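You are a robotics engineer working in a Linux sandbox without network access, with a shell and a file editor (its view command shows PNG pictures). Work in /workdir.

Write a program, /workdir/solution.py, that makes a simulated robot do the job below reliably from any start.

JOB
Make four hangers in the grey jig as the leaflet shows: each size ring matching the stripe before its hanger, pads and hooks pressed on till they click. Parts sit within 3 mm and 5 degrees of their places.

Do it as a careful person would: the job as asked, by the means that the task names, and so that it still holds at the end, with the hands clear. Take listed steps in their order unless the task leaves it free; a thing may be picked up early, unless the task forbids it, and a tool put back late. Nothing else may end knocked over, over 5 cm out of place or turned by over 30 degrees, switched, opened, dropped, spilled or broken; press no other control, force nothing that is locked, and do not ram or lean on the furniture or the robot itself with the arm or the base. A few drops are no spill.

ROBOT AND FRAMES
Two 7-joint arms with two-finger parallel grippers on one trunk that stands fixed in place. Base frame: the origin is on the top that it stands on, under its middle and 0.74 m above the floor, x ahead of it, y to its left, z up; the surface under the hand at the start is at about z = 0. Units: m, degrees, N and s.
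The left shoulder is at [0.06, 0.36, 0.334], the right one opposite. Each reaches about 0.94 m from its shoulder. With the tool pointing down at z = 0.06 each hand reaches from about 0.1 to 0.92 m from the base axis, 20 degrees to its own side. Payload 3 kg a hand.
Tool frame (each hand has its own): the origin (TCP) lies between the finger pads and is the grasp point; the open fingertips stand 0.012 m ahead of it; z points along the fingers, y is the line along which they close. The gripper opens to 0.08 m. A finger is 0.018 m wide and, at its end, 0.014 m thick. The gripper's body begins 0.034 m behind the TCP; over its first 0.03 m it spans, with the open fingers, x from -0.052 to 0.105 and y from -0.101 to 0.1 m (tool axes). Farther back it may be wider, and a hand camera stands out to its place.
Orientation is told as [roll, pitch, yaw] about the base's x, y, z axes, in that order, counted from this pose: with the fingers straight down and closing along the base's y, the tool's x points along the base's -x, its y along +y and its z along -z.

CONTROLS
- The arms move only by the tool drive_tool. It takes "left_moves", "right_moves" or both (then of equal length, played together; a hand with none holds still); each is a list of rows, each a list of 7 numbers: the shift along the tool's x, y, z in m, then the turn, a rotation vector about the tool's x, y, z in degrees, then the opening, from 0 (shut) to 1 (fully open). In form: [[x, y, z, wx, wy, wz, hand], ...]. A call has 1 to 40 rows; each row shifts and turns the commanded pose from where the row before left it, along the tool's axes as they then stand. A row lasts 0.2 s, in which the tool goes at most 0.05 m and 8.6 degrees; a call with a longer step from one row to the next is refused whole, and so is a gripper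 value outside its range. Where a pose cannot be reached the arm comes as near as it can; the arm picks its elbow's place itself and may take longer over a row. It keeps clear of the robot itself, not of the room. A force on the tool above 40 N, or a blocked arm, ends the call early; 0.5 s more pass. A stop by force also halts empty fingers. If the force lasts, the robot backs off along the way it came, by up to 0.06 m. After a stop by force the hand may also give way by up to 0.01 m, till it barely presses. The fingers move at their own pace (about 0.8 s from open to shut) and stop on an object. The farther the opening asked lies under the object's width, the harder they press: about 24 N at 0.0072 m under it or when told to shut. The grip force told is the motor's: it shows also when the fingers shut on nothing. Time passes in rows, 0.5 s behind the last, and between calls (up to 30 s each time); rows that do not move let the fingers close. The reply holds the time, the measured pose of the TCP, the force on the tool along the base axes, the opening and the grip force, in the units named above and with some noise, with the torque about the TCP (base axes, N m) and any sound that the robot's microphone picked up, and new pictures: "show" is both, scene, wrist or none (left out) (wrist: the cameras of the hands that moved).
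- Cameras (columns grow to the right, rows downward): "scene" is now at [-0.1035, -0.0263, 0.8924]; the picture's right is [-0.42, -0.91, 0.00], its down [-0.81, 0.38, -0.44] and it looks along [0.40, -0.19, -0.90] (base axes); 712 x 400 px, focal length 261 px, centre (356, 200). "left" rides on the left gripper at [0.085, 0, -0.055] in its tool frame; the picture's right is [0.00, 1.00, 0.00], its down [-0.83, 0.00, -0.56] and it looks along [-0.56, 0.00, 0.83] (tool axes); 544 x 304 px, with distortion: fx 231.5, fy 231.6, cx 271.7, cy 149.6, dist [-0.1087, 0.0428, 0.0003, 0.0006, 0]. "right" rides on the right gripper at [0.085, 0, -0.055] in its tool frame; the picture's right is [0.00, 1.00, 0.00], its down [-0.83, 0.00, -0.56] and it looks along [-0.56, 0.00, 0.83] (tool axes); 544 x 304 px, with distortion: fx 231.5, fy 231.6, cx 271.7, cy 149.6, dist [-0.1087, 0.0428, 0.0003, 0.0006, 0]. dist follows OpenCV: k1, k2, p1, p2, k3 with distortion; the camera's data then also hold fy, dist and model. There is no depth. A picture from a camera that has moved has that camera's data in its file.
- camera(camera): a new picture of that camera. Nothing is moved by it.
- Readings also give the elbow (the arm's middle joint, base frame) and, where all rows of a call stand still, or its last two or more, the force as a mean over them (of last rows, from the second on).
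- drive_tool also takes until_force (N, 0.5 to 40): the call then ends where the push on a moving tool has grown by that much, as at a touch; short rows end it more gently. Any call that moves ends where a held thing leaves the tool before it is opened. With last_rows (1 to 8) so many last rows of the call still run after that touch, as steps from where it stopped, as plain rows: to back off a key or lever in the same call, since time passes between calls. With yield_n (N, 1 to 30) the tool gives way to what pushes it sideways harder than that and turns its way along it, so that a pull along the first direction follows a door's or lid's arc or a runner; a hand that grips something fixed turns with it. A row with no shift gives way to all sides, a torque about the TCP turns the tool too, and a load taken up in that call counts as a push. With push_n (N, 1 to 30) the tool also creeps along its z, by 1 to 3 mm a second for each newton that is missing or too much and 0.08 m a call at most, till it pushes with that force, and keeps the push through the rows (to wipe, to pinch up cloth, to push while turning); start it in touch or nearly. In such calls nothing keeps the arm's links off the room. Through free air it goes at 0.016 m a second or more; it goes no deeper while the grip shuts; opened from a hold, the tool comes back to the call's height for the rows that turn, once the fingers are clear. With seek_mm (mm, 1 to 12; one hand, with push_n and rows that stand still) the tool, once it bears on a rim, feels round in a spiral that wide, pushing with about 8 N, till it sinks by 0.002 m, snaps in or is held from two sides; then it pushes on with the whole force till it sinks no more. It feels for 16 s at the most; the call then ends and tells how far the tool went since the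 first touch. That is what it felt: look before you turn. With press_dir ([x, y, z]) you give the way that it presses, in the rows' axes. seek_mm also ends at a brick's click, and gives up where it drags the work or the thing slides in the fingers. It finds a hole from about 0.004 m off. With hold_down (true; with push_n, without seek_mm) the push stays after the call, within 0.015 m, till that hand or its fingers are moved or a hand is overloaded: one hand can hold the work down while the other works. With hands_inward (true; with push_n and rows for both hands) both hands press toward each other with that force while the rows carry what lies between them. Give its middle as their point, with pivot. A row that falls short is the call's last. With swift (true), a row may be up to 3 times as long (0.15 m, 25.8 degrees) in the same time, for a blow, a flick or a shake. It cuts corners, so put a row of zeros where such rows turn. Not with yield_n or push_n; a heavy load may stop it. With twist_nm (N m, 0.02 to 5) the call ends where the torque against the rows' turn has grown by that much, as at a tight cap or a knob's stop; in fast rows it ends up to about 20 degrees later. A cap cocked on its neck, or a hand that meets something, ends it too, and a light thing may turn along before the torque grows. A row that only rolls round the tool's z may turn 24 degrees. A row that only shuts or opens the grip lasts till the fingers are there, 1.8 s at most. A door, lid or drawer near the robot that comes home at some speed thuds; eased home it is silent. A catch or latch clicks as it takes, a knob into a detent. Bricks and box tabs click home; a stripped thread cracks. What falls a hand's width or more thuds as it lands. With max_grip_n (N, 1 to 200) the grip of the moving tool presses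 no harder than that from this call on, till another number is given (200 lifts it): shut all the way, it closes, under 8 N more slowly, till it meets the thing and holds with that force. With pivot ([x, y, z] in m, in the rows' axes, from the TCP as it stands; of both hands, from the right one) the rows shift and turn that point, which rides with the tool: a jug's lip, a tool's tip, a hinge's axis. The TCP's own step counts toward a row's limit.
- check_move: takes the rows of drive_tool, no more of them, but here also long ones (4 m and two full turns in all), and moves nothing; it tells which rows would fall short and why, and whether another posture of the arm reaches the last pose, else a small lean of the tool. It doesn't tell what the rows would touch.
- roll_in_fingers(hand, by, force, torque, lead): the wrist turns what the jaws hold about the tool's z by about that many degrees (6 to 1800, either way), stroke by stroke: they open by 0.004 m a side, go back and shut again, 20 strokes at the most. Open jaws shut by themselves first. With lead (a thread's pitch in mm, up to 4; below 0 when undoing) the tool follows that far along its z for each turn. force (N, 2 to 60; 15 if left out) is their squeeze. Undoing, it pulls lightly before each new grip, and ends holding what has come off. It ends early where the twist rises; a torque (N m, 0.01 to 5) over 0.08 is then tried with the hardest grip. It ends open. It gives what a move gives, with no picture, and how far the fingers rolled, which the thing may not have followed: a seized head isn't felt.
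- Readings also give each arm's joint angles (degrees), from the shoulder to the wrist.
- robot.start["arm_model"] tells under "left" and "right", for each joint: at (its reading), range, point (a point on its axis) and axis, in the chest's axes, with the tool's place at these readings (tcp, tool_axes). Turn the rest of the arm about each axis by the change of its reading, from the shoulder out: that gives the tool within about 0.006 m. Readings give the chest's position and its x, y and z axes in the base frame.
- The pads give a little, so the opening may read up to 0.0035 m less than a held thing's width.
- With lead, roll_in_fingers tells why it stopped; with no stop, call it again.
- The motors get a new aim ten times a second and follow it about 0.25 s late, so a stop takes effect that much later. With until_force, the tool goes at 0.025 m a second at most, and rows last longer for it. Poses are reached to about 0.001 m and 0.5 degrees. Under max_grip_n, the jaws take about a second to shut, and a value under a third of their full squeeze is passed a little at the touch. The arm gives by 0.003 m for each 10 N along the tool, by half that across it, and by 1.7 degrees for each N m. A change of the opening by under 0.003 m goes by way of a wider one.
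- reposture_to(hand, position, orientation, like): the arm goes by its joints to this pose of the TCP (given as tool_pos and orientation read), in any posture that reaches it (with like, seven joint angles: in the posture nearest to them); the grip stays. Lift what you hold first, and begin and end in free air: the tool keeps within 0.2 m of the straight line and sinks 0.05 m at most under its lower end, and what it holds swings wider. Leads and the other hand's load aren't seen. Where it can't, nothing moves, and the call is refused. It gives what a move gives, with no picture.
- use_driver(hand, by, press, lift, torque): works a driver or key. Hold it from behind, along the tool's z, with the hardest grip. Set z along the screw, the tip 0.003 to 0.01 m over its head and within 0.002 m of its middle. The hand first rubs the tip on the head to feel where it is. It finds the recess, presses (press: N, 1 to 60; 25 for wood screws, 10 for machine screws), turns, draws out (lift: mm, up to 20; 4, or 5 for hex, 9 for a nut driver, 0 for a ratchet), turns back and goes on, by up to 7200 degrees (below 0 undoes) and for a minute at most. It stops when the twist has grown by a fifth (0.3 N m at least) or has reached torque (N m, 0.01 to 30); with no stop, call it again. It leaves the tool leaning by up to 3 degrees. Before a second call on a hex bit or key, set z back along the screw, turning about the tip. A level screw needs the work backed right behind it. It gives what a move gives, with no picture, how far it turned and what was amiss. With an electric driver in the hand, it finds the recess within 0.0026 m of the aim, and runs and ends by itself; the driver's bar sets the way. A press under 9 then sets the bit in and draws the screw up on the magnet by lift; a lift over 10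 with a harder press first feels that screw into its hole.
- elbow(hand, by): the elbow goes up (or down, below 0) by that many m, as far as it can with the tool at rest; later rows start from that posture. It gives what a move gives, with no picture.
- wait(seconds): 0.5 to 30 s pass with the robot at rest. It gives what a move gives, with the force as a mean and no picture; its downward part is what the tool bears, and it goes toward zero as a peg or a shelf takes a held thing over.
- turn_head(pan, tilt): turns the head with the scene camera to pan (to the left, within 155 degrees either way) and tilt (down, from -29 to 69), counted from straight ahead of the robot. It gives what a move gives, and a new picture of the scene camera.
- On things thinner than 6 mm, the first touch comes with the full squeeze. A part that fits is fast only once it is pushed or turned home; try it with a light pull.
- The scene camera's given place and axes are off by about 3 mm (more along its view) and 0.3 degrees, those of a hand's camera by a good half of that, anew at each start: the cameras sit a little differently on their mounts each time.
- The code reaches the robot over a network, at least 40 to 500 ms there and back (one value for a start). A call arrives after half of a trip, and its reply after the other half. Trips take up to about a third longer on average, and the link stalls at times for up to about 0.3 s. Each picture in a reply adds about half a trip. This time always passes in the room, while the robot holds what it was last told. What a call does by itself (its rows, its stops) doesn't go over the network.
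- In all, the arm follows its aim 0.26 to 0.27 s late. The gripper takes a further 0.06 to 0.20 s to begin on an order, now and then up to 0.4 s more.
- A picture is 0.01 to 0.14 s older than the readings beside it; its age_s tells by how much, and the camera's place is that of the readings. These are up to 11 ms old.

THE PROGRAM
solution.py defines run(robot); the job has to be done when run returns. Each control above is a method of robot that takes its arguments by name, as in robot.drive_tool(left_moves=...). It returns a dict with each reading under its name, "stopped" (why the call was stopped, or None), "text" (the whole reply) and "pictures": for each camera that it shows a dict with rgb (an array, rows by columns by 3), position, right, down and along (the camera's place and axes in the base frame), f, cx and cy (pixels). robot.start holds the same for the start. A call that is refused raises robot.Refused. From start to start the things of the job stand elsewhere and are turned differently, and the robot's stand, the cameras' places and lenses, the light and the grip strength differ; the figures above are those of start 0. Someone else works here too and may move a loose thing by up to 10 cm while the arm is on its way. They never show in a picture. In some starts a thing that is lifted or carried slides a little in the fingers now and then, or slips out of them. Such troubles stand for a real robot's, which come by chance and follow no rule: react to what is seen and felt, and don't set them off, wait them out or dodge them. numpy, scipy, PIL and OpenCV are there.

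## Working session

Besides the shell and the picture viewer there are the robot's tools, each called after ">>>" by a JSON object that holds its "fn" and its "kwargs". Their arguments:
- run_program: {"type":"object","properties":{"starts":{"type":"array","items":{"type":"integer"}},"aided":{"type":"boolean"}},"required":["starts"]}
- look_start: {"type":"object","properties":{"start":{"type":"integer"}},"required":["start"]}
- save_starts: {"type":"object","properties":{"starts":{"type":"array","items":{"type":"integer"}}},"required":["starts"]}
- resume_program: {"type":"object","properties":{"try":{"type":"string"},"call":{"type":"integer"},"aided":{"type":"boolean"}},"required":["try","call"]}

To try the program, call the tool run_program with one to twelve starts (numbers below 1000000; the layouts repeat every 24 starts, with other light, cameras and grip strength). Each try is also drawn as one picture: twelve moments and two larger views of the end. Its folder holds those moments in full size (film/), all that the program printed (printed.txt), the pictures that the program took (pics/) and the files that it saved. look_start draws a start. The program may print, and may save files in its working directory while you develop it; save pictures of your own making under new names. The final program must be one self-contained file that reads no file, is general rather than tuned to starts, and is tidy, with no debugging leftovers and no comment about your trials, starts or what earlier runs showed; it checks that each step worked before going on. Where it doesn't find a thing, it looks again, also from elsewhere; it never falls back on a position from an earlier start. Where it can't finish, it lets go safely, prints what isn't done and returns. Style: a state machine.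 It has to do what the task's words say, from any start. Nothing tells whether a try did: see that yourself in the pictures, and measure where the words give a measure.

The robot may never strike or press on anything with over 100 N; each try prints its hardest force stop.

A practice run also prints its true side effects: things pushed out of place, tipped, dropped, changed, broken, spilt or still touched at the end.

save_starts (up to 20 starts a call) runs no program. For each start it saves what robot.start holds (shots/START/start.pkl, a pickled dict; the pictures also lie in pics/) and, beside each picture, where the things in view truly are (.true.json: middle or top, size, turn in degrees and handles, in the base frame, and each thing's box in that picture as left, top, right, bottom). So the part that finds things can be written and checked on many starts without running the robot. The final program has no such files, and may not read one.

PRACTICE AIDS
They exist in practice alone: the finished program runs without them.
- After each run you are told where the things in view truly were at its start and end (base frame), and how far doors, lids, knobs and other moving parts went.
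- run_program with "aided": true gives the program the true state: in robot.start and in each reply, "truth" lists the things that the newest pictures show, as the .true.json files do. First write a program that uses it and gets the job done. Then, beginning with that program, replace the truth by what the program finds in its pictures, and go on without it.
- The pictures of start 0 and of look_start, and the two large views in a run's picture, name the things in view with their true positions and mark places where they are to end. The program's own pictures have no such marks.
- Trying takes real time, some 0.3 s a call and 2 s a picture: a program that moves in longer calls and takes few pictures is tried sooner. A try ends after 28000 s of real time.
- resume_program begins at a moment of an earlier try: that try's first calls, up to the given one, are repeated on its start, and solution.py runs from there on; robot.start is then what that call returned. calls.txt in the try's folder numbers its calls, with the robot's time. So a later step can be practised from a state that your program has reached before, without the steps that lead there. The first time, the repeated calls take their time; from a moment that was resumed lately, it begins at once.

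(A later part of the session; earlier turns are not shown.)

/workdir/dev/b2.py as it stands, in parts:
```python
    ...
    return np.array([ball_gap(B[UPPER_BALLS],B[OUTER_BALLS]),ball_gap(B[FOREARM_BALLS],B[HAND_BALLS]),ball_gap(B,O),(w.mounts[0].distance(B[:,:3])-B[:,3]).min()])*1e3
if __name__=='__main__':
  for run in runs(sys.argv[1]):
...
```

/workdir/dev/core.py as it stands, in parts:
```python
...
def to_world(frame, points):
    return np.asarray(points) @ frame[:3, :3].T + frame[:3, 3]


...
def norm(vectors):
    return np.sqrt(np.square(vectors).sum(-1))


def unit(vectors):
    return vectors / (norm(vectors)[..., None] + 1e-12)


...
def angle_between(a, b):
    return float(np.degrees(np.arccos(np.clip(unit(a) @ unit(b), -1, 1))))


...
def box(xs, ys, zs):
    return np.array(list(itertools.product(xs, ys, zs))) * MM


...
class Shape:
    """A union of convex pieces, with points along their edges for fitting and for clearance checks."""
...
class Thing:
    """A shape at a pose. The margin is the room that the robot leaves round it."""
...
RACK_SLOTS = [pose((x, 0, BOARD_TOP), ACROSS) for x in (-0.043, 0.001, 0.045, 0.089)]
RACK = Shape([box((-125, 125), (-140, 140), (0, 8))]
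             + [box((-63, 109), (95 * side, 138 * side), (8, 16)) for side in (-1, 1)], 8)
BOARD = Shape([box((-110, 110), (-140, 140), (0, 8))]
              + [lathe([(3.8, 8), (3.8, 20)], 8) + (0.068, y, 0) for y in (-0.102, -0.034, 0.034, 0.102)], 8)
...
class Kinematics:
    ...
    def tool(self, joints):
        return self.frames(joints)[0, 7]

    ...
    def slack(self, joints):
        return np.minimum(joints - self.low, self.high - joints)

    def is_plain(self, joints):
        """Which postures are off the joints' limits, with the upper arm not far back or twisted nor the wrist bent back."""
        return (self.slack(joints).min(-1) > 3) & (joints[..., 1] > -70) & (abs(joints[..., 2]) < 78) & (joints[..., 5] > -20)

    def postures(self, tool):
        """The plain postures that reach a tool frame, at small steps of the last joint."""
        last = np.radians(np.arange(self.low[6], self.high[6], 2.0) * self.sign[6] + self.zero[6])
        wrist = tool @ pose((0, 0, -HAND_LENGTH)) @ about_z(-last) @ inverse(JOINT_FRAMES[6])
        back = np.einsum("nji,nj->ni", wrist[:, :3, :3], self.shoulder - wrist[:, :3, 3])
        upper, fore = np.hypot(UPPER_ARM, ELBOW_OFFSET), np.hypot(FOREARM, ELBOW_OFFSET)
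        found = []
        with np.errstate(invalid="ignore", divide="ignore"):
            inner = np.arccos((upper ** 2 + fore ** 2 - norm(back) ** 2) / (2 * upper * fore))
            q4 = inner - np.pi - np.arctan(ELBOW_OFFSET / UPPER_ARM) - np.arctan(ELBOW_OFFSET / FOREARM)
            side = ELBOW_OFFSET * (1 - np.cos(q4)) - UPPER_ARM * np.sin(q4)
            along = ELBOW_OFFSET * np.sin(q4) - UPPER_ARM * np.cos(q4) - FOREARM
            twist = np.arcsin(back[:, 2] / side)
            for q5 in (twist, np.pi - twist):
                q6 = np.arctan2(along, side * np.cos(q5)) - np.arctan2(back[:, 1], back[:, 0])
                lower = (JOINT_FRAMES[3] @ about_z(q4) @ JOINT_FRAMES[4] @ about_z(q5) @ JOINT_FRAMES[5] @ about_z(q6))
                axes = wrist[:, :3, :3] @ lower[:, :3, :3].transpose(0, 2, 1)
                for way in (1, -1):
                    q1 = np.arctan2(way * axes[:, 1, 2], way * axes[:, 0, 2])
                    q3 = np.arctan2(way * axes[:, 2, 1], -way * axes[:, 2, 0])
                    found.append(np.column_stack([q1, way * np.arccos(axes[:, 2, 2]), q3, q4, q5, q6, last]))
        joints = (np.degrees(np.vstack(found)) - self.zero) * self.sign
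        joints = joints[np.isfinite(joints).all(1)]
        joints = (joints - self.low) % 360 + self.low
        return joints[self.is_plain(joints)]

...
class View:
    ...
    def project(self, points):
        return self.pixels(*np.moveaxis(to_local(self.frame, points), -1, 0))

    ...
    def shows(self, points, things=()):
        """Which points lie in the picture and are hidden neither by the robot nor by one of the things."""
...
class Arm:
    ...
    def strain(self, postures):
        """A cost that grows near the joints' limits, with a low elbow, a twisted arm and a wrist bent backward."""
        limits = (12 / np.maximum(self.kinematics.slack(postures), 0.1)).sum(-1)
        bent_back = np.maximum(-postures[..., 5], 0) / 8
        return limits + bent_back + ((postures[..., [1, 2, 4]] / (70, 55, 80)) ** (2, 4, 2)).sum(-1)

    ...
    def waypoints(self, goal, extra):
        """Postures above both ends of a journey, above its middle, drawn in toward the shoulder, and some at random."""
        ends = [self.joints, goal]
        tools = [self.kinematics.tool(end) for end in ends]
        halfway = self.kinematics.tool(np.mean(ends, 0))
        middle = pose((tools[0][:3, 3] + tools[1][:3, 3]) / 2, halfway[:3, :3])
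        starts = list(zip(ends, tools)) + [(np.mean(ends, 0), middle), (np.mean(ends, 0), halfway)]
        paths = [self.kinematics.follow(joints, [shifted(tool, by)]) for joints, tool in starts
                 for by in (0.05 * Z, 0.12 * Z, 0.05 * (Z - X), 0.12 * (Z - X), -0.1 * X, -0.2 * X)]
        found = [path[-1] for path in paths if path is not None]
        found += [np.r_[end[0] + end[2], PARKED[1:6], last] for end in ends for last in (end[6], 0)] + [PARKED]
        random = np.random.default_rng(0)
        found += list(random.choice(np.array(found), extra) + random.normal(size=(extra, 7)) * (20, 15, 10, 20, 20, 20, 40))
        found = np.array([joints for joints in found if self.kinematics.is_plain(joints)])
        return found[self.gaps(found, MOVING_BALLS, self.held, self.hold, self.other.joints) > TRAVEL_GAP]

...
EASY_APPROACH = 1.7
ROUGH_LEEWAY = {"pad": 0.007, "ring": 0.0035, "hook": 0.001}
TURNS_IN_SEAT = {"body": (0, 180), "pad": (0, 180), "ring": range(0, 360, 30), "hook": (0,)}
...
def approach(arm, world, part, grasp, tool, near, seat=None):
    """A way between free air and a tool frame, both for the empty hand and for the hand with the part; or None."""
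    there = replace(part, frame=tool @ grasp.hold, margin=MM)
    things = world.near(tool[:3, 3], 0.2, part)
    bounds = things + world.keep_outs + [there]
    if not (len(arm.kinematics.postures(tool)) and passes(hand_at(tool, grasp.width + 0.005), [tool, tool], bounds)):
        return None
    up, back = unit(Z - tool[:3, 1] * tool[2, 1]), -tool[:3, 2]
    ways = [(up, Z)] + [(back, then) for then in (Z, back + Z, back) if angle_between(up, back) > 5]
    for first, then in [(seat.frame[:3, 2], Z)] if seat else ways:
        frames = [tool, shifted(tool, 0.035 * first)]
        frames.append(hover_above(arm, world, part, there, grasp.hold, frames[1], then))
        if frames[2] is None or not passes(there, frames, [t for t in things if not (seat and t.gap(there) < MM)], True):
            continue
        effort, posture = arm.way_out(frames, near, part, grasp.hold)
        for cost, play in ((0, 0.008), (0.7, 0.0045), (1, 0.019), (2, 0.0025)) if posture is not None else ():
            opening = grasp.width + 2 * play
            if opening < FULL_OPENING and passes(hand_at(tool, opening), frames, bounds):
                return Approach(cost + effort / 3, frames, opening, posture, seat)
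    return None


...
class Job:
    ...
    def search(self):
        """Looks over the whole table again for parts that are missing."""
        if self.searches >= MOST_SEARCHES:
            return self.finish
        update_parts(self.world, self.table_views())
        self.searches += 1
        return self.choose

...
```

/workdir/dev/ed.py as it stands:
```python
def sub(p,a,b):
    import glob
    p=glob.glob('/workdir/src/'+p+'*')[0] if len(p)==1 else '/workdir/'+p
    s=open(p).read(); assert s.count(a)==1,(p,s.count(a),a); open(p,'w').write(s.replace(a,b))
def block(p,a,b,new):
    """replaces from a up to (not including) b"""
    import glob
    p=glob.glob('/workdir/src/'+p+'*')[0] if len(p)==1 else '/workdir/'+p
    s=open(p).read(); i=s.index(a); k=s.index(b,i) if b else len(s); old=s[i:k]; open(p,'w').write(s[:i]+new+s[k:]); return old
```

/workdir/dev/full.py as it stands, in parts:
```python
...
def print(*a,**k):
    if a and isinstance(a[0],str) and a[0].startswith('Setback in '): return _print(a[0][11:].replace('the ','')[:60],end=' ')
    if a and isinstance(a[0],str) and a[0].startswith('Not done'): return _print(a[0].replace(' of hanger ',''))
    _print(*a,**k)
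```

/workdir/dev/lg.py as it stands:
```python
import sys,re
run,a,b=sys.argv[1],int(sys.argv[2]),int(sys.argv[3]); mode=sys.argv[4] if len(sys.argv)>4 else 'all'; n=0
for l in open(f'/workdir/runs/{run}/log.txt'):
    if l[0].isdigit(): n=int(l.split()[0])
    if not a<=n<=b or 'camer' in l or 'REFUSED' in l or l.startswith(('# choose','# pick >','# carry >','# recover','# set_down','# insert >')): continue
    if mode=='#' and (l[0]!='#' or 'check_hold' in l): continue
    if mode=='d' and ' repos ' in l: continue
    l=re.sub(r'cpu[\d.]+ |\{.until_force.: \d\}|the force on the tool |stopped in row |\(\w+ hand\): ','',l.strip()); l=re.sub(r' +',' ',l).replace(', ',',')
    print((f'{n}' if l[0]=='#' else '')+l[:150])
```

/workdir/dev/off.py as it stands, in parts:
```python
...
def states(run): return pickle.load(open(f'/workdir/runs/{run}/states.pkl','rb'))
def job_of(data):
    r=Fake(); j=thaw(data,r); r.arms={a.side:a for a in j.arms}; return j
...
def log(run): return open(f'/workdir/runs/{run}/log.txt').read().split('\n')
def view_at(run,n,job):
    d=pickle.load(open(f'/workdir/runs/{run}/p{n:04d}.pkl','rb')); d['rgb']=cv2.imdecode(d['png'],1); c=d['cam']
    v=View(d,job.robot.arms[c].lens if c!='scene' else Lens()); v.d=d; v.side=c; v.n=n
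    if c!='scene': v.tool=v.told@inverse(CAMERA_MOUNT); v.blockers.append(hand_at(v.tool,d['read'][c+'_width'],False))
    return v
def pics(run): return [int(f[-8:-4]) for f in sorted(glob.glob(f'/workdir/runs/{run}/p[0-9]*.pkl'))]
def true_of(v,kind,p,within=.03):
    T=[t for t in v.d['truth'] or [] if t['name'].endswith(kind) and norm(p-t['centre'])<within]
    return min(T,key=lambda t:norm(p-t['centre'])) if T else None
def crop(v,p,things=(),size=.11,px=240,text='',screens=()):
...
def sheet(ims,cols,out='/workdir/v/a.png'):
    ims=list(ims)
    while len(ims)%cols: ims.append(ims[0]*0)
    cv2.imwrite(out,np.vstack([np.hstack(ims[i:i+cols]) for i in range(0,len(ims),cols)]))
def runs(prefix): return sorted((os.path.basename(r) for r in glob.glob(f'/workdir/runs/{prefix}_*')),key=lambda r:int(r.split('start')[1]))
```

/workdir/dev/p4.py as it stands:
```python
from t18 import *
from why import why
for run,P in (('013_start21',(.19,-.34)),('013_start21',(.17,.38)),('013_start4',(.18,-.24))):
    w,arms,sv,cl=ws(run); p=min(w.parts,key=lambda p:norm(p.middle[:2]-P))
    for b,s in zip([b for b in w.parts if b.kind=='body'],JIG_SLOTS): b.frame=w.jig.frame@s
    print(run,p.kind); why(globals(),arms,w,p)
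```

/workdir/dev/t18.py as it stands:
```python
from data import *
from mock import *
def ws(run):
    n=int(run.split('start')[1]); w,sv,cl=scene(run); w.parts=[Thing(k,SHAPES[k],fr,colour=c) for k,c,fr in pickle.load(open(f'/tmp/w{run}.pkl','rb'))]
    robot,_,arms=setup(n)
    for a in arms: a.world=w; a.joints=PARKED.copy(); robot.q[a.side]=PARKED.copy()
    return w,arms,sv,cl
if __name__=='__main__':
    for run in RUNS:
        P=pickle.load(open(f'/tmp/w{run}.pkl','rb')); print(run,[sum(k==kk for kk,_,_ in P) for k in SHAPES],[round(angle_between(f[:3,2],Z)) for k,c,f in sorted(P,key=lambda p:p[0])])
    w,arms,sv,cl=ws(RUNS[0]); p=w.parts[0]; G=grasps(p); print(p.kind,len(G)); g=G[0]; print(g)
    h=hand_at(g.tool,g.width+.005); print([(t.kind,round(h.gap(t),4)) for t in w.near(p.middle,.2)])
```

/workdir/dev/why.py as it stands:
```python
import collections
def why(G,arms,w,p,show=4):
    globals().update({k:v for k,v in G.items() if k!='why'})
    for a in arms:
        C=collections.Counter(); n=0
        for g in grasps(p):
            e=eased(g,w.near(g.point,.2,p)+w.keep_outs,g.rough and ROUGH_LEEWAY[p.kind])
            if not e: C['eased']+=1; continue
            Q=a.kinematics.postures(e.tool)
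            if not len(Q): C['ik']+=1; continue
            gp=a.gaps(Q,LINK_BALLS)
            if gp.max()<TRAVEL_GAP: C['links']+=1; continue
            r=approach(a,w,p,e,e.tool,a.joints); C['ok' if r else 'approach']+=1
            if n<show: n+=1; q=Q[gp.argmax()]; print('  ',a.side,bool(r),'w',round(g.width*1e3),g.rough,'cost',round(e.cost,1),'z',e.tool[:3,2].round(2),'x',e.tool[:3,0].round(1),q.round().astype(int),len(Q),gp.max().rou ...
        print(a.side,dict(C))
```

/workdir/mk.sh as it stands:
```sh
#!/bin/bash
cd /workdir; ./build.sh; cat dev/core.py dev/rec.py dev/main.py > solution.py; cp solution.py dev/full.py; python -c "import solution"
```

```bash
cd /workdir/dev && export OMP_NUM_THREADS=1 OPENBLAS_NUM_THREADS=1 && cat > x.py <<'EOF'
from ed import *
block('d','    def is_plain','    def postures','''    def is_plain(self, joints):
        """Which postures are off the joints' limits, with the upper arm neither far back nor much twisted."""
        return (self.slack(joints).min(-1) > 2.5) & (joints[..., 1] > -70) & (abs(joints[..., 2]) < 78)

''')
sub('m','if self.kinematics.is_plain(joints)]','if self.kinematics.is_plain(joints) and self.strain(joints) < 10]')
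sub('n','"ring": 0.0035','"ring": 0.0055')
sub('n','''    ways = [(up, Z)] + [(back, then) for then in (Z, back + Z, back) if angle_between(up, back) > 5]
''','''    ways = [(up, Z)] + [(back, then) for then in (Z, back + Z, back) if angle_between(up, back) > 5]
    outward = (tool[:3, 3] - arm.kinematics.shoulder) * (X + Y)
    ways += [(up, Z + unit(outward) / 2)] * (norm(outward) < 0.3).item()
''')
EOF
python x.py; cd ..; ./mk.sh; cd dev; python p4.py
```

```text
013_start21 pad
   left False w 44 True cost 14.9 z [-0.21 -0.   -0.98] x [ 1.   0.  -0.2] [ 33  86  70  75 -69  70 -79] 29 0.018
   left False w 41 True cost 14.9 z [-0.2  -0.04 -0.98] x [ 1.   0.2 -0.2] [ 29  90  74  78 -75  70 -67] 31 0.015
left {'eased': 460, 'approach': 2, 'links': 10}
   right True w 44 True cost 14.9 z [-0.21 -0.   -0.98] x [ 1.   0.  -0.2] [   9   23  -10  159 -160  -11  -21] 74 0.018
   right False w 41 True cost 14.9 z [-0.2  -0.04 -0.98] x [ 1.   0.2 -0.2] [  16   23  -14  158 -160  -11  -27] 74 0.015
right {'eased': 460, 'ok': 1, 'approach': 1, 'links': 10}
013_start21 ring
   left False w 22 True cost 11.9 z [-0.52 -0.   -0.86] x [ 0.9  0.  -0.5] [-14  37  14 148 161 -28  19] 21 0.05
   left False w 22 True cost 10.4 z [-0.51 -0.09 -0.86] x [ 0.8  0.1 -0.5] [  15   40  -29  150 -146  -30  -39] 20 0.05
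   left False w 22 True cost 13.4 z [-0.48 -0.18 -0.86] x [ 0.8  0.3 -0.5] [   5   39  -25  150 -147  -30  -33] 20 0.05
   left False w 22 True cost 14.9 z [-0.45 -0.26 -0.86] x [ 0.7  0.4 -0.5] [  -3   39  -23  150 -145  -30  -31] 22 0.05
left {'eased': 787, 'approach': 4, 'ok': 1}
right {'eased': 787, 'links': 2, 'ik': 3}
013_start4 pad
   left False w 45 True cost 12.5 z [-0.4  -0.07 -0.91] x [ 0.9  0.2 -0.4] [  95   44  -21  105   56   48 -135] 43 0.014
   left False w 43 True cost 12.1 z [-0.41  0.   -0.91] x [ 0.9 -0.  -0.4] [ 15  82  67 102 -61  58 -77] 39 0.014
left {'eased': 453, 'links': 17, 'approach': 2}
   right False w 43 True cost 5.8 z [-0. -0. -1.] x [-1.  0.  0.] [ 75  18 -11 166 140   5 -75] 52 0.021
   right False w 43 True cost 5.8 z [-0. -0. -1.] x [ 1. -0.  0.] [ 75  18 -11 166 140   5 105] 53 0.021
   right False w 45 True cost 5.0 z [ 0. -0. -1.] x [1.  0.2 0. ] [ 75  18 -10 166 142   5  93] 57 0.021
   right False w 45 True cost 5.0 z [ 0. -0. -1.] x [0.9 0.3 0. ] [ 75  18 -10 166 142   5  83] 61 0.021
right {'eased': 453, 'approach': 10, 'ok': 5, 'links': 4}
```

```bash
cd /workdir/dev && export OMP_NUM_THREADS=1 OPENBLAS_NUM_THREADS=1 && cat > x.py <<'EOF'
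from ed import *
sub('c','''RACK = Shape([box((-125, 125), (-140, 140), (0, 8))]
             + [box((-63, 109), (95 * side, 138 * side), (8, 16)) for side in (-1, 1)], 8)
''','''RACK_BLOCKS = [(-63, -52), (-34, -8), (10, 36), (54, 80), (98, 109)]
RACK = Shape([box((-125, 125), (-140, 140), (0, 8))]
             + [box(xs, (95 * side, 133 * side), (8, 16)) for xs in RACK_BLOCKS for side in (-1, 1)]
             + [box((-63, 109), (133 * side, 138 * side), (8, 16)) for side in (-1, 1)], 8)
''')
EOF
python x.py; cd ..; ./mk.sh; cd dev; cat > p6.py <<'EOF'
from off import *
ims=[]
for run in('022_start5','022_start21'):
    j=job_of(states(run)[-1][2]); rack=[b for b in j.world.boards if b.kind=='rack'][0]; C=[]
    for n in pics(run):
        if n<300: continue
        v=view_at(run,n,j)
        for s in(-1,1):
            P=to_world(rack.frame,(.023,s*.115,.012)); px=v.project(P)
            if v.side!='scene' and v.shows(P+np.array([X,-X,Y,-Y])*.06).all(): C.append((norm(v.eye-P),n,s,P))
    for d,n,s,P in sorted(C,key=lambda c:c[0])[:1]:
        v=view_at(run,n,j); ims+=[crop(v,P,[],.2,480,str(n)),crop(v,P,[Thing('r',Shape(RACK.pieces,1.5),rack.frame)],.2,480)]
sheet(ims,2)
EOF
python p6.py
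```

```text
(no output)
```

View /workdir/v/a.png

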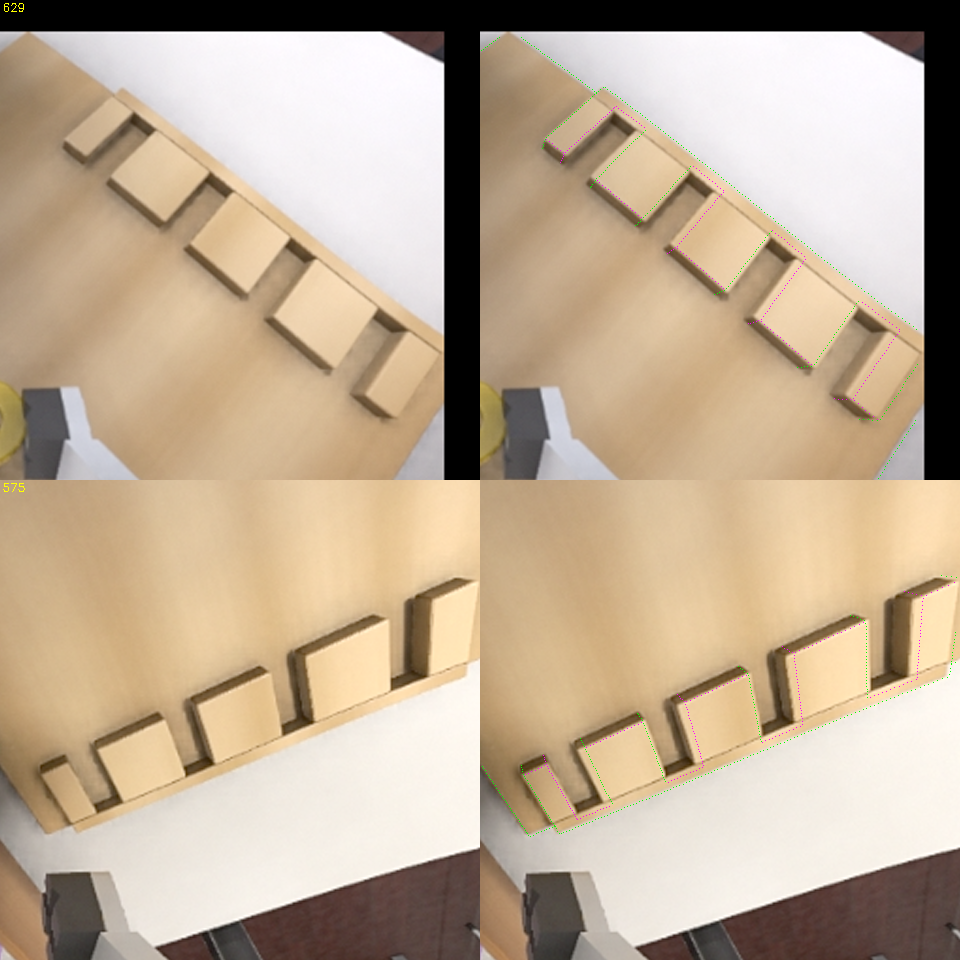

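```bash
cd /workdir/dev && export OMP_NUM_THREADS=1 OPENBLAS_NUM_THREADS=1 && cat > x.py <<'EOF'
from ed import *
sub('c','[(-63, -52), (-34, -8), (10, 36), (54, 80), (98, 109)]','[(-63, -51), (-36, -7), (8, 37), (52, 81), (96, 109)]')
sub('c','(95 * side, 133 * side)','(95 * side, 132 * side)')
sub('c','(133 * side, 138 * side)','(132 * side, 138 * side)')
EOF
python x.py; cd ..; ./mk.sh; cd dev; cat > p7.py <<'EOF'
from off import *
# all check_hold events with a true offset > 2 mm or slips
for run in runs(sys.argv[1]):
    n=0; out=[]
    for l in log(run):
        if l and l[0].isdigit():
            n=int(l.split()[0]); m=re.search(r'\] (0\.\d+) ',l); w=m.group(1) if m else w if 'w' in dir() else ''
        if 'check_hold' in l:
            m=re.search(r'TRUE d\[(.*?)\]',l); d=np.array(m.group(1).split(),float) if m else np.ones(3)*99
            if norm(d)>2.5 or 'TROUBLE' in l: out.append(f"{n} {re.search(r'(body|pad|ring|hook)',l).group(1)} w{w} {d.round(0)}{' OUT' if 'TROUBLE' in l else ''}")
    print(run[4:],' | '.join(out))
EOF
python p7.py 022; python lg.py 022_start2 55 62 d;  python lg.py 022_start2 135 160 d;  python lg.py 022_start2 245 300 d | head -40
```

```text
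start2 61 body w0.0002 [ 1. -1.  0.] OUT | 91 body w0.0115 [-0. -2.  4.] | 143 body w0.0073 [ 1. -1. -3.] | 228 body w0.0064 [ 0. -2. -2.]
start5 491 pad w0.0392 [ 52. 201. -59.] | 495 pad w0.0392 [-12. 210. -16.] | 513 pad w0.0205 [-16. 212. -56.] | 518 pad w0.0205 [111.   1. -35.] | 656 ring w0.0197 [ 0. -0. -3.]
start6 219 pad w0.0202 [-69. -14. -76.] | 224 pad w0.0202 [  27. -294.  -58.] | 320 pad w0.0388 [-4.  1. -0.] | 352 pad w0.0204 [ 0. -2.  3.] | 372 pad w0.0389 [121. 184. -84.] | 377 pad w0.0393 [125.  35. -42.] | 398 pad w0.0203 [ 44. 131. -54.] | 403 pad w0.0203 [ 57.   4. -34.] | 492 hook w0.0152 [ 2.  0. -2.] | 593 pad w0.0384 [-4. -0.  0.] | 597 pad w0.0384 [-4. -1. -0.] | 633 pad w0.0206 [-0. -2.  2.] | 698 ring w0.0201 [ 1. -2. -2.] | 780 ring w0.0199 [-0.  1. -3.] | 784 ring w0.0198 [ 0.  1. -3.] | 874 hook w0.0054 [ 57.  -0. -35.]
start10 216 pad w0.0206 [ 0. -3.  1.] | 258 pad w0.0206 [ 1.  3. -0.] | 424 pad w0.0204 [ 56.   0. -34.] | 519 pad w0.0391 [3. 4. 1.] | 520 pad w0.0391 [3. 4. 1.] | 525 pad w0.0391 [1. 0. 4.] | 634 pad w0.0202 [198. 334. -55.] | 638 pad w0.0202 [167. 428.  -4.] | 656 pad w0.0204 [179. 414. -58.] | 660 pad w0.0204 [167. 430.  -7.] | 679 pad w0.0204 [167. 429. -57.] | 690 pad w0.0204 [ 56.  -3. -35.] | 716 ring w0.0198 [ 0. -3.  1.] | 831 ring w0.02 [-0. -3.  1.] | 852 hook w0.0054 [ 35. -60. -81.] | 857 hook w0.0054 [ -57. -338. -112.] | 878 hook w0.0054 [-43. 106. -78.]
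start12 121 body w0.0115 [ 0. -1.  4.] | 142 body w0.0114 [-0.  1. -3.] | 167 pad w0.0202 [  26.  -74. -101.] | 171 pad w0.0202 [ -49. -160.  -57.] | 177 pad w0.0201 [ -47. -161.  -41.] | 323 pad w0.0209 [ 36. 266. -76.] | 328 pad w0.0209 [ 56.   0. -35.] | 355 pad w0.0209 [1. 0. 2.] | 612 hook w0.0053 [-0. -3.  1.] | 617 hook w0.0053 [-2. -2.  1.] | 622 hook w0.0053 [-0. -3.  2.] | 645 hook w0.0053 [-254.  -67.  -85.] | 649 hook w0.0053 [ 58.  -1. -35.] | 672 hook w0.0053 [-152.  -52.  -86.] | 677 hook w0.0053 [112.   1. -32.]
start16 86 body w0.0064 [  0.  -2. -40.] | 92 body w0.0064 [  1. -11. -25.] | 97 body w0.0064 [ -0. -12. -26.] | 102 body w0.0064 [ -0. -12. -25.] | 107 body w0.0064 [  1. -12. -25.] | 112 body w0.0064 [  1. -12. -25.] | 135 body w0.0112 [-1. -0. -4.] | 164 body w0.0115 [-1. -0.  3.] | 213 body w0.0112 [ 0. -0. -3.] | 250 body w0.0115 [-0.  1. -3.] | 264 body w0.0115 [-0.  1.  3.] | 333 pad w0.0393 [-38. -61. -88.] | 340 pad w0.0393 [-58. -46. -37.] | 487 pad w0.0204 [ 79. 273. -77.] | 493 pad w0.0204 [ 56.   4. -33.] | 697 hook w0.015 [ 43.  95. -86.] | 704 hook w0.015 [-102.  148.  -64.] | 759 hook w0.0149 [-2.  2.  0.] | 831 hook w0.0056 [ -92. -250. -113.] | 836 hook w0.0053 [ -89. -251. -101.] | 854 hook w0.0056 [-91. 258. -85.] | 859 hook w0.0056 [ -36. -250. -112.] | 917 hook w0.0052 [-1.  1. -4.] | 922 hook w0.0052 [-0. -1. -4.]
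start19 76 body w0.0112 [-0. -1.  3.] | 124 body w0.0116 [ 0. -1.  4.] | 211 pad w0.0204 [-0. -2.  2.] | 236 pad w0.0391 [-1.  2.  2.] | 259 pad w0.0203 [-0. -3.  3.] | 265 pad w0.0203 [ 0. -4.  3.] | 271 pad w0.0203 [ 0. -4.  3.] | 277 pad w0.0203 [ 0. -4.  3.] | 279 pad w0.0203 [-1. -3.  3.] | 284 pad w0.0203 [-0. -4.  4.] | 331 pad w0.0201 [ 3. -3.  1.] | 336 pad w0.0201 [-0. -5.  1.] | 364 pad w0.0392 [-1. -5.  1.] | 393 pad w0.0203 [ 0. -2.  2.] | 413 pad w0.0204 [-5. -1.  1.] | 417 pad w0.0204 [-4. -0.  0.] | 475 pad w0.0202 [0. 3. 2.] | 481 pad w0.0202 [-0.  3.  2.] | 534 pad w0.0204 [0. 4. 3.] | 563 pad w0.0202 [-0. -2.  3.] | 569 pad w0.0202 [-0. -2.  3.] | 701 hook w0.0149 [-2.  2. -1.] | 707 hook w0.0149 [-107.  -97.  -42.] | 731 hook w0.0048 [2. 0. 1.] | 756 hook w0.0052 [1. 3. 0.] | 760 hook w0.0053 [ 55.   3. -34.] | 767 hook w0.0053 [ 59.   3. -16.] | 772 hook w0.0052 [ 58.  -1. -22.] | 777 hook w0.0053 [ 56.   5. -22.] | 779 hook w0.0053 [ 56.   3. -54.] | 810 hook w0.0055 [ 55.   2. -36.] | 832 hook w0.0052 [ 8.  4. -0.] | 837 hook w0.0052 [3. 3. 4.] | 855 hook w0.0053 [-3.  1.  0.] | 859 hook w0.0053 [ 2. -3.  0.] | 881 hook w0.0054 [  5. 395.   2.] | 886 hook w0.0054 [ 55.   3. -36.]
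start21 83 body w0.0117 [0. 0. 2.] | 125 body w0.0114 [ 0. -0. -5.] | 157 pad w0.0207 [-1.  3.  0.] | 297 pad w0.039 [ 1. -1.  2.] | 341 pad w0.0206 [14.  0. -4.] | 345 pad w0.0206 [14.  1. -2.] | 567 ring w0.0208 [-0.  0. -2.]
start22 167 pad w0.0207 [ 92.  61. -86.] | 172 pad w0.0207 [ -41. -336.  -55.] | 322 pad w0.0394 [110. 173. -59.] | 327 pad w0.0394 [128.  22. -44.] | 350 pad w0.0209 [124.  28. -85.] | 357 pad w0.0209 [125.  28. -55.] | 376 pad w0.0208 [ 8. -1.  1.] | 381 pad w0.0208 [-8. -0.  0.] | 422 pad w0.0208 [-0. -2.  2.] | 428 pad w0.0208 [-1. -2.  1.] | 453 pad w0.0206 [ 21. 173. -66.] | 462 pad w0.0206 [ 56.   3. -36.] | 674 hook w0.0056 [  64.  148. -108.] | 681 hook w0.0056 [ -78. -290. -143.] | 703 hook w0.0056 [ 119.   32. -110.] | 707 hook w0.0056 [ -22. -289. -142.] | 790 hook w0.0152 [-2.  2.  1.]
start23 111 body w0.0116 [0. 0. 3.] | 309 pad w0.0202 [118. 105. -79.] | 314 pad w0.0202 [ 57.   0. -35.] | 333 pad w0.0206 [ 58.  85. -54.] | 338 pad w0.0206 [ 57.   1. -34.] | 387 pad w0.043 [ 1. -3.  2.] | 708 hook w0.0051 [222. -36. -88.] | 714 hook w0.0051 [ 57.  -4. -38.] | 740 hook w0.0055 [-0.  2.  3.] | 771 hook w0.0053 [-62. 278.   2.] | 775 hook w0.0053 [  5. 511.  51.] | 803 hook w0.0148 [ 53. 522.  28.] | 810 hook w0.0148 [ 25. 532.  48.] | 828 hook w0.0059 [ 23. 536.   1.] | 833 hook w0.0058 [ 57.   2. -34.]
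55 drive l 79.2 [0.345,0.1461,0.1418] [0.2,-0.2,-90.0] [0.0,-1.6,0.0] 0.0204
56 check l
57 drive l 82.0 [0.3446,0.1457,0.1011] [-0.3,0.0,-90.0] [0.7,-0.4,0.0] 0.0204
59 drive l 84.7 [0.3459,0.146,0.0645] [0.0,0.2,-90.0] [0.6,0.5,0.0] 0.0204
60 drive l 86.1 [0.3459,0.1461,0.0645] [0.0,0.2,-90.0] [0.3,0.0,0.0] 0.0114
61 drive l 87.8 [0.3451,0.1454,0.1421] [0.2,0.1,-90.0] [-0.1,0.1,0.4] 0.0002
61# TROUBLE check_hold the body slipped out of the fingers body[0.345 0.146 0.051] yaw-90 tilt0 c0.49 TRUE d[ 0.7 -0.6 0. ] yaw-90 tilt0
61# TROUBLE carry the body slipped out of the fingers body[0.345 0.146 0.051] yaw-90 tilt0 c0.49 TRUE d[ 0.7 -0.6 0. ] yaw-90 tilt0
136 drive l 237.0 [0.4101,0.1452,0.1604] [-0.3,-12.2,-179.6] [-0.6,0.4,-0.1] 0.0241
137 check l
138 drive l 239.6 [0.4114,0.1454,0.1215] [0.3,-11.9,179.8] [0.1,0.1,-0.3] 0.0241
140 drive l 242.4 [0.404,0.1453,0.0857] [-0.1,-11.9,179.9] [-0.7,0.4,-1.2] 0.0241
141 drive l 243.9 [0.4041,0.1453,0.0859] [-0.1,-11.8,179.9] [0.3,0.0,0.0] 0.0073
142 drive l 245.7 [0.4093,0.1455,0.1615] [-0.2,-11.6,-179.5] [0.7,0.7,-4.7] 0.0073
143# check_hold > None body[0.402 0.146 0.13 ] yaw-90 tilt11 c0.40 TRUE d[ 0.9 -1. -3.3] yaw-89 tilt11
146 check l
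147 drive l 251.3 [0.3062,-0.1598,0.1562] [0.2,-1.3,179.9] [0.5,0.0,-0.1] 0.0073 3 changed by as much as was asked; the commanded pose now li
147# TROUBLE carry the left hand met something body[0.402 0.146 0.13 ] yaw-90 tilt11 c0.40 TRUE d[ 0.9 -1. -3.3] yaw-89 tilt11
148 drive l 252.3 [0.3077,-0.1587,0.1605] [-0.3,-1.1,179.9] [-0.4,0.2,-1.1] 0.0073
149# check_hold > None body[ 0.307 -0.158 0.125] yaw-90 tilt1 c0.40 TRUE d[ 1.1 -0.3 0.3] yaw-90 tilt0
152 check l
153 drive l 259.9 [0.411,0.1462,0.1206] [-0.4,-12.0,179.8] [-0.2,0.0,-0.1] 0.0074
154# check_hold > None body[0.403 0.146 0.086] yaw-90 tilt10 c0.40 TRUE d[ 1.8 -0.4 -0.2] yaw-91 tilt11
155 drive l 261.9 [0.4098,0.1458,0.1135] [0.1,-12.4,179.7] [0.3,-0.4,-0.4] 0.0074 4 changed by as much as was asked; the commanded pose now li
156 drive l 263.6 [0.4083,0.1463,0.1111] [0.2,-12.8,179.8] [0.4,0.1,-0.3] 0.0074 5 changed by as much as was asked; the commanded pose now li
157 drive l 264.8 [0.4082,0.1462,0.1111] [-0.3,-12.7,179.9] [0.2,0.7,0.4] 0.0245
158 drive l 266.4 [0.4107,0.1455,0.1612] [-0.1,-11.9,-179.6] [0.0,0.0,0.0] 0.0245
159# release > choose body[0.401 0.146 0.051] yaw-90 tilt0 c0.40 TRUE d[ 17.4 -2.1 -23. ] yaw-92 tilt85
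245# inspect > plan body[ 0.039 -0.689 0.006] yaw45 tilt90 c0.66 TRUE d[ 0.6 -0.7 -0. ] yaw-135 tilt90
245# plan > pick body[ 0.039 -0.689 0.006] yaw45 tilt90 c0.66 right w8 open24 roughFalse lean[52,38] -> STAGE [ 0.04 -0.689 -0. ]
247 drive r 461.9 [0.0642,-0.7137,0.1008] [0.2,51.9,-44.7] [-0.1,0.2,-0.1] 0.0247
248 check r
249 drive r 464.9 [0.064,-0.7131,0.0515] [0.2,51.9,-44.7] [0.4,-0.1,0.1] 0.0247
251 drive r 467.6 [0.0647,-0.7155,0.0151] [-0.1,52.1,-45.2] [0.5,0.0,-0.9] 0.0247
252 drive r 468.7 [0.0647,-0.7155,0.0151] [-0.1,52.1,-45.2] [0.2,-0.8,-0.1] 0.0063
253 drive r 470.5 [0.063,-0.7132,0.1013] [0.0,52.1,-45.2] [-0.8,-0.7,0.3] 0.0063
254# check_hold > None body[ 0.037 -0.687 0.092] yaw45 tilt90 c0.66 TRUE d[ 0.9 -1.3 -0.3] yaw-135 tilt90
259 check r
260 drive r 480.7 [0.0301,-0.6895,0.112] [-0.5,-38.0,0.4] [-0.4,0.5,0.7] 0.0063
261# check_hold > None body[ 0.04 -0.69 0.076] yaw90 tilt0 c0.66 TRUE d[-1. -0.1 1.3] yaw-90 tilt0
262 drive r 483.0 [0.0299,-0.6885,0.0865] [0.2,-37.6,0.1] [0.2,-0.7,-0.4] 0.0063
263 drive r 486.4 [0.0314,-0.6897,0.0779] [0.1,-38.1,0.2] [-0.4,-0.1,-0.1] 0.0063 14 changed by as much as was asked; the commanded pose now
264 drive r 487.6 [0.0312,-0.6898,0.0779] [0.0,-38.1,0.2] [0.3,-0.4,0.7] 0.0244
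265 drive r 489.3 [0.03,-0.6887,0.1626] [0.0,-38.0,-0.3] [0.3,0.6,0.3] 0.0244
266# release > choose body[ 0.041 -0.69 0.043] yaw90 tilt0 c0.66 TRUE d[ 0.4 -4.4 -6. ] yaw-90 tilt4
274# TROUBLE inspect no body is to be seen where it was body[ 0.041 -0.69 0.043] yaw90 tilt0 c0.66 TRUE d[ 0.4 -4.4 -6. ] yaw-90 tilt4
285# TROUBLE inspect no body is to be seen where it was body[0.452 0.141 0.022] yaw-92 tilt110 c0.38 TRUE d[ -0.1 6.7 -15.8] yaw-94 tilt90
```

```bash
cd /workdir/dev && export OMP_NUM_THREADS=1 OPENBLAS_NUM_THREADS=1 && cat > hd.py <<'EOF'
from off import *
def holds(prefix):
    """(run,n,job,view,planned part,true offset in tool frame or None,true tilt, first?)"""
    for run in runs(prefix):
        S=states(run); P=set(pics(run)); first=None
        for n,name,d in S:
            if name=='pick': first=None
            if name!='check_hold' or n+1 not in P: continue
            j=job_of(d); f=first is None
            if f: first=j.arm.hold
            v=view_at(run,n+1,j); p=replace(j.part,frame=v.tool@first); t=true_of(v,p.kind,p.middle,.045 if p.kind=='body' else .03)
            yield run,n+1,j,v,p,(None if t is None else (t['centre']-p.middle)@v.tool[:3,:3]*1e3),t,f
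if __name__=='__main__':
    A={}
    for run,n,j,v,p,d,t,f in holds(sys.argv[1]):
        if d is None: continue
        A.setdefault(p.kind,[]).append(d)
        dt=min(abs(t['tilt']-p.tilt),abs(180-t['tilt']-p.tilt))
        if norm(d)>2.6 or dt>4: print(run[4:],n,'F' if f else ' ',p.kind,round(j.grasp.width*1e3),'R'*j.grasp.rough,d.round(),'tilt',round(p.tilt),t['tilt'],'g',(-v.tool[2,:3]).round(1))
    for k,a in A.items(): print(k,len(a),np.median(a,0),np.median(abs(a-np.median(a,0)),0))
EOF
python hd.py 022
```

```text
start2 143 F body 8  [1. 1. 3.] tilt 11 11 g [0.2 0.  1. ]
start2 149   body 8  [2. 0. 3.] tilt 0 0 g [0. 0. 1.]
start2 154   body 8  [3. 1. 3.] tilt 11 11 g [0.2 0.  1. ]
start2 228 F body 8  [-0. -1.  3.] tilt 85 85 g [-0.   0.2  1. ]
start2 234   body 8  [-1. -1.  4.] tilt 85 83 g [-0. -0.  1.]
start5 656   ring 22  [ 0. -0.  3.] tilt 0 180 g [-0.  0.  1.]
start6 593 F pad 44 R [-4. -1.  2.] tilt 0 1 g [ 0.6 -0.   0.8]
start6 597   pad 44 R [-4. -0.  3.] tilt 0 1 g [ 0.6 -0.   0.8]
start6 780 F ring 22  [-1. -0.  3.] tilt 8 1 g [-0.1 -0.   1. ]
start6 784   ring 22  [-1. -0.  3.] tilt 1 9 g [ 0. -0.  1.]
start10 446 F pad 35 R [ 1. -0. -0.] tilt 12 17 g [0. 0. 1.]
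start10 451   pad 35 R [ 1. -1. -0.] tilt 12 17 g [-0.  0.  1.]
start12 93   body 12  [1. 0. 3.] tilt 0 1 g [-0. -0.  1.]
start12 142 F body 12  [ 1. -0.  3.] tilt 0 1 g [-0. -0.  1.]
start12 612 F hook 5  [-1. -3. -1.] tilt 0 5 g [ 0. -0.  1.]
start12 617   hook 5  [-2. -2. -1.] tilt 0 6 g [-0.  0.  1.]
start12 622   hook 5  [-3. -0. -2.] tilt 0 4 g [-0. -0.  1.]
start16 86   body 12  [ 2. -0. 40.] tilt 0 1 g [0. 0. 1.]
start16 92   body 12  [ 3. -1. 40.] tilt 0 1 g [ 0. -0.  1.]
start16 97   body 12  [ 3.  0. 40.] tilt 0 2 g [-0. -0.  1.]
start16 102   body 12  [ 3.  1. 40.] tilt 0 2 g [-0. -0.  1.]
start16 107   body 12  [ 4. -0. 40.] tilt 0 2 g [-0.  0.  1.]
start16 112   body 12  [ 3. -0. 40.] tilt 0 2 g [ 0. -0.  1.]
start16 135 F body 12  [-2. -1.  3.] tilt 2 2 g [-0.4 -0.   0.9]
start16 140   body 12  [-1. -1.  4.] tilt 0 0 g [-0.4  0.   0.9]
start16 213 F body 12  [-0.  0.  3.] tilt 0 1 g [-0.  0.  1.]
start16 218   body 12  [ 0. -0.  3.] tilt 0 1 g [-0. -0.  1.]
start16 250 F body 12  [-1.  0.  3.] tilt 0 0 g [-0.2  0.   1. ]
start16 264   body 12  [-0.  0.  4.] tilt 0 0 g [-0.2 -0.   1. ]
start16 759 F hook 16  [-2.  0. -3.] tilt 95 94 g [-0.8  0.   0.6]
start16 917 F hook 5  [-3.  1.  3.] tilt 0 1 g [-0.4 -0.   0.9]
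start16 922   hook 5  [-3. -1.  3.] tilt 0 0 g [-0.4 -0.   0.9]
start19 76   body 12  [-0. -0.  3.] tilt 0 1 g [-0.  0.  1.]
start19 331 F pad 41 R [-4. -0.  1.] tilt 1 4 g [0.4 0.  0.9]
start19 336   pad 41 R [-5.  0.  1.] tilt 0 4 g [ 0.4 -0.   0.9]
start19 413 F pad 34 R [ 3. -0.  3.] tilt 0 2 g [-0.8  0.   0.6]
start19 417   pad 34 R [ 3. -0.  3.] tilt 2 2 g [-0.8  0.   0.6]
start19 701 F hook 16  [ 2.  1. -0.] tilt 86 86 g [ 0.5 -0.   0.9]
start19 731   hook 5  [-0. -3. -1.] tilt 0 6 g [-0.  0.  1.]
start19 756 F hook 5  [-2. -2. -0.] tilt 0 4 g [0. 0. 1.]
start19 832 F hook 32 R [ 8.  1. -3.] tilt 1 2 g [ 0.4 -0.   0.9]
start19 837   hook 32 R [ 8.  0. -3.] tilt 0 2 g [ 0.4 -0.   0.9]
start19 855 F hook 5  [ 1.  3. -0.] tilt 0 5 g [-0.  0.  1.]
start21 125 F body 12  [-3. -0.  4.] tilt 0 0 g [-0.6 -0.   0.8]
start21 130   body 12  [-3. -0.  4.] tilt 0 0 g [-0.6 -0.   0.8]
start21 341 F pad 47 R [-15.   1.   1.] tilt 23 0 g [-0.2  0.   1. ]
start21 345   pad 47 R [-15.   1.   2.] tilt 16 12 g [ 0. -0.  1.]
start22 376 F pad 42 R [-8.  0.  1.] tilt 0 1 g [0.2 0.  1. ]
start22 381   pad 42 R [-8. -0.  1.] tilt 0 0 g [0.2 0.  1. ]
start22 552   ring 23 R [0. 0. 1.] tilt 20 164 g [-0.8  0.   0.6]
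body 91 [ 0.488 -0.231  0.436] [0.575 0.275 0.555]
pad 172 [-0.228 -0.004 -0.325] [0.676 0.329 0.415]
ring 87 [ 0.309 -0.017 -0.036] [0.514 0.327 0.367]
hook 57 [ 0.093 -0.148 -0.287] [0.678 0.456 0.671]
```

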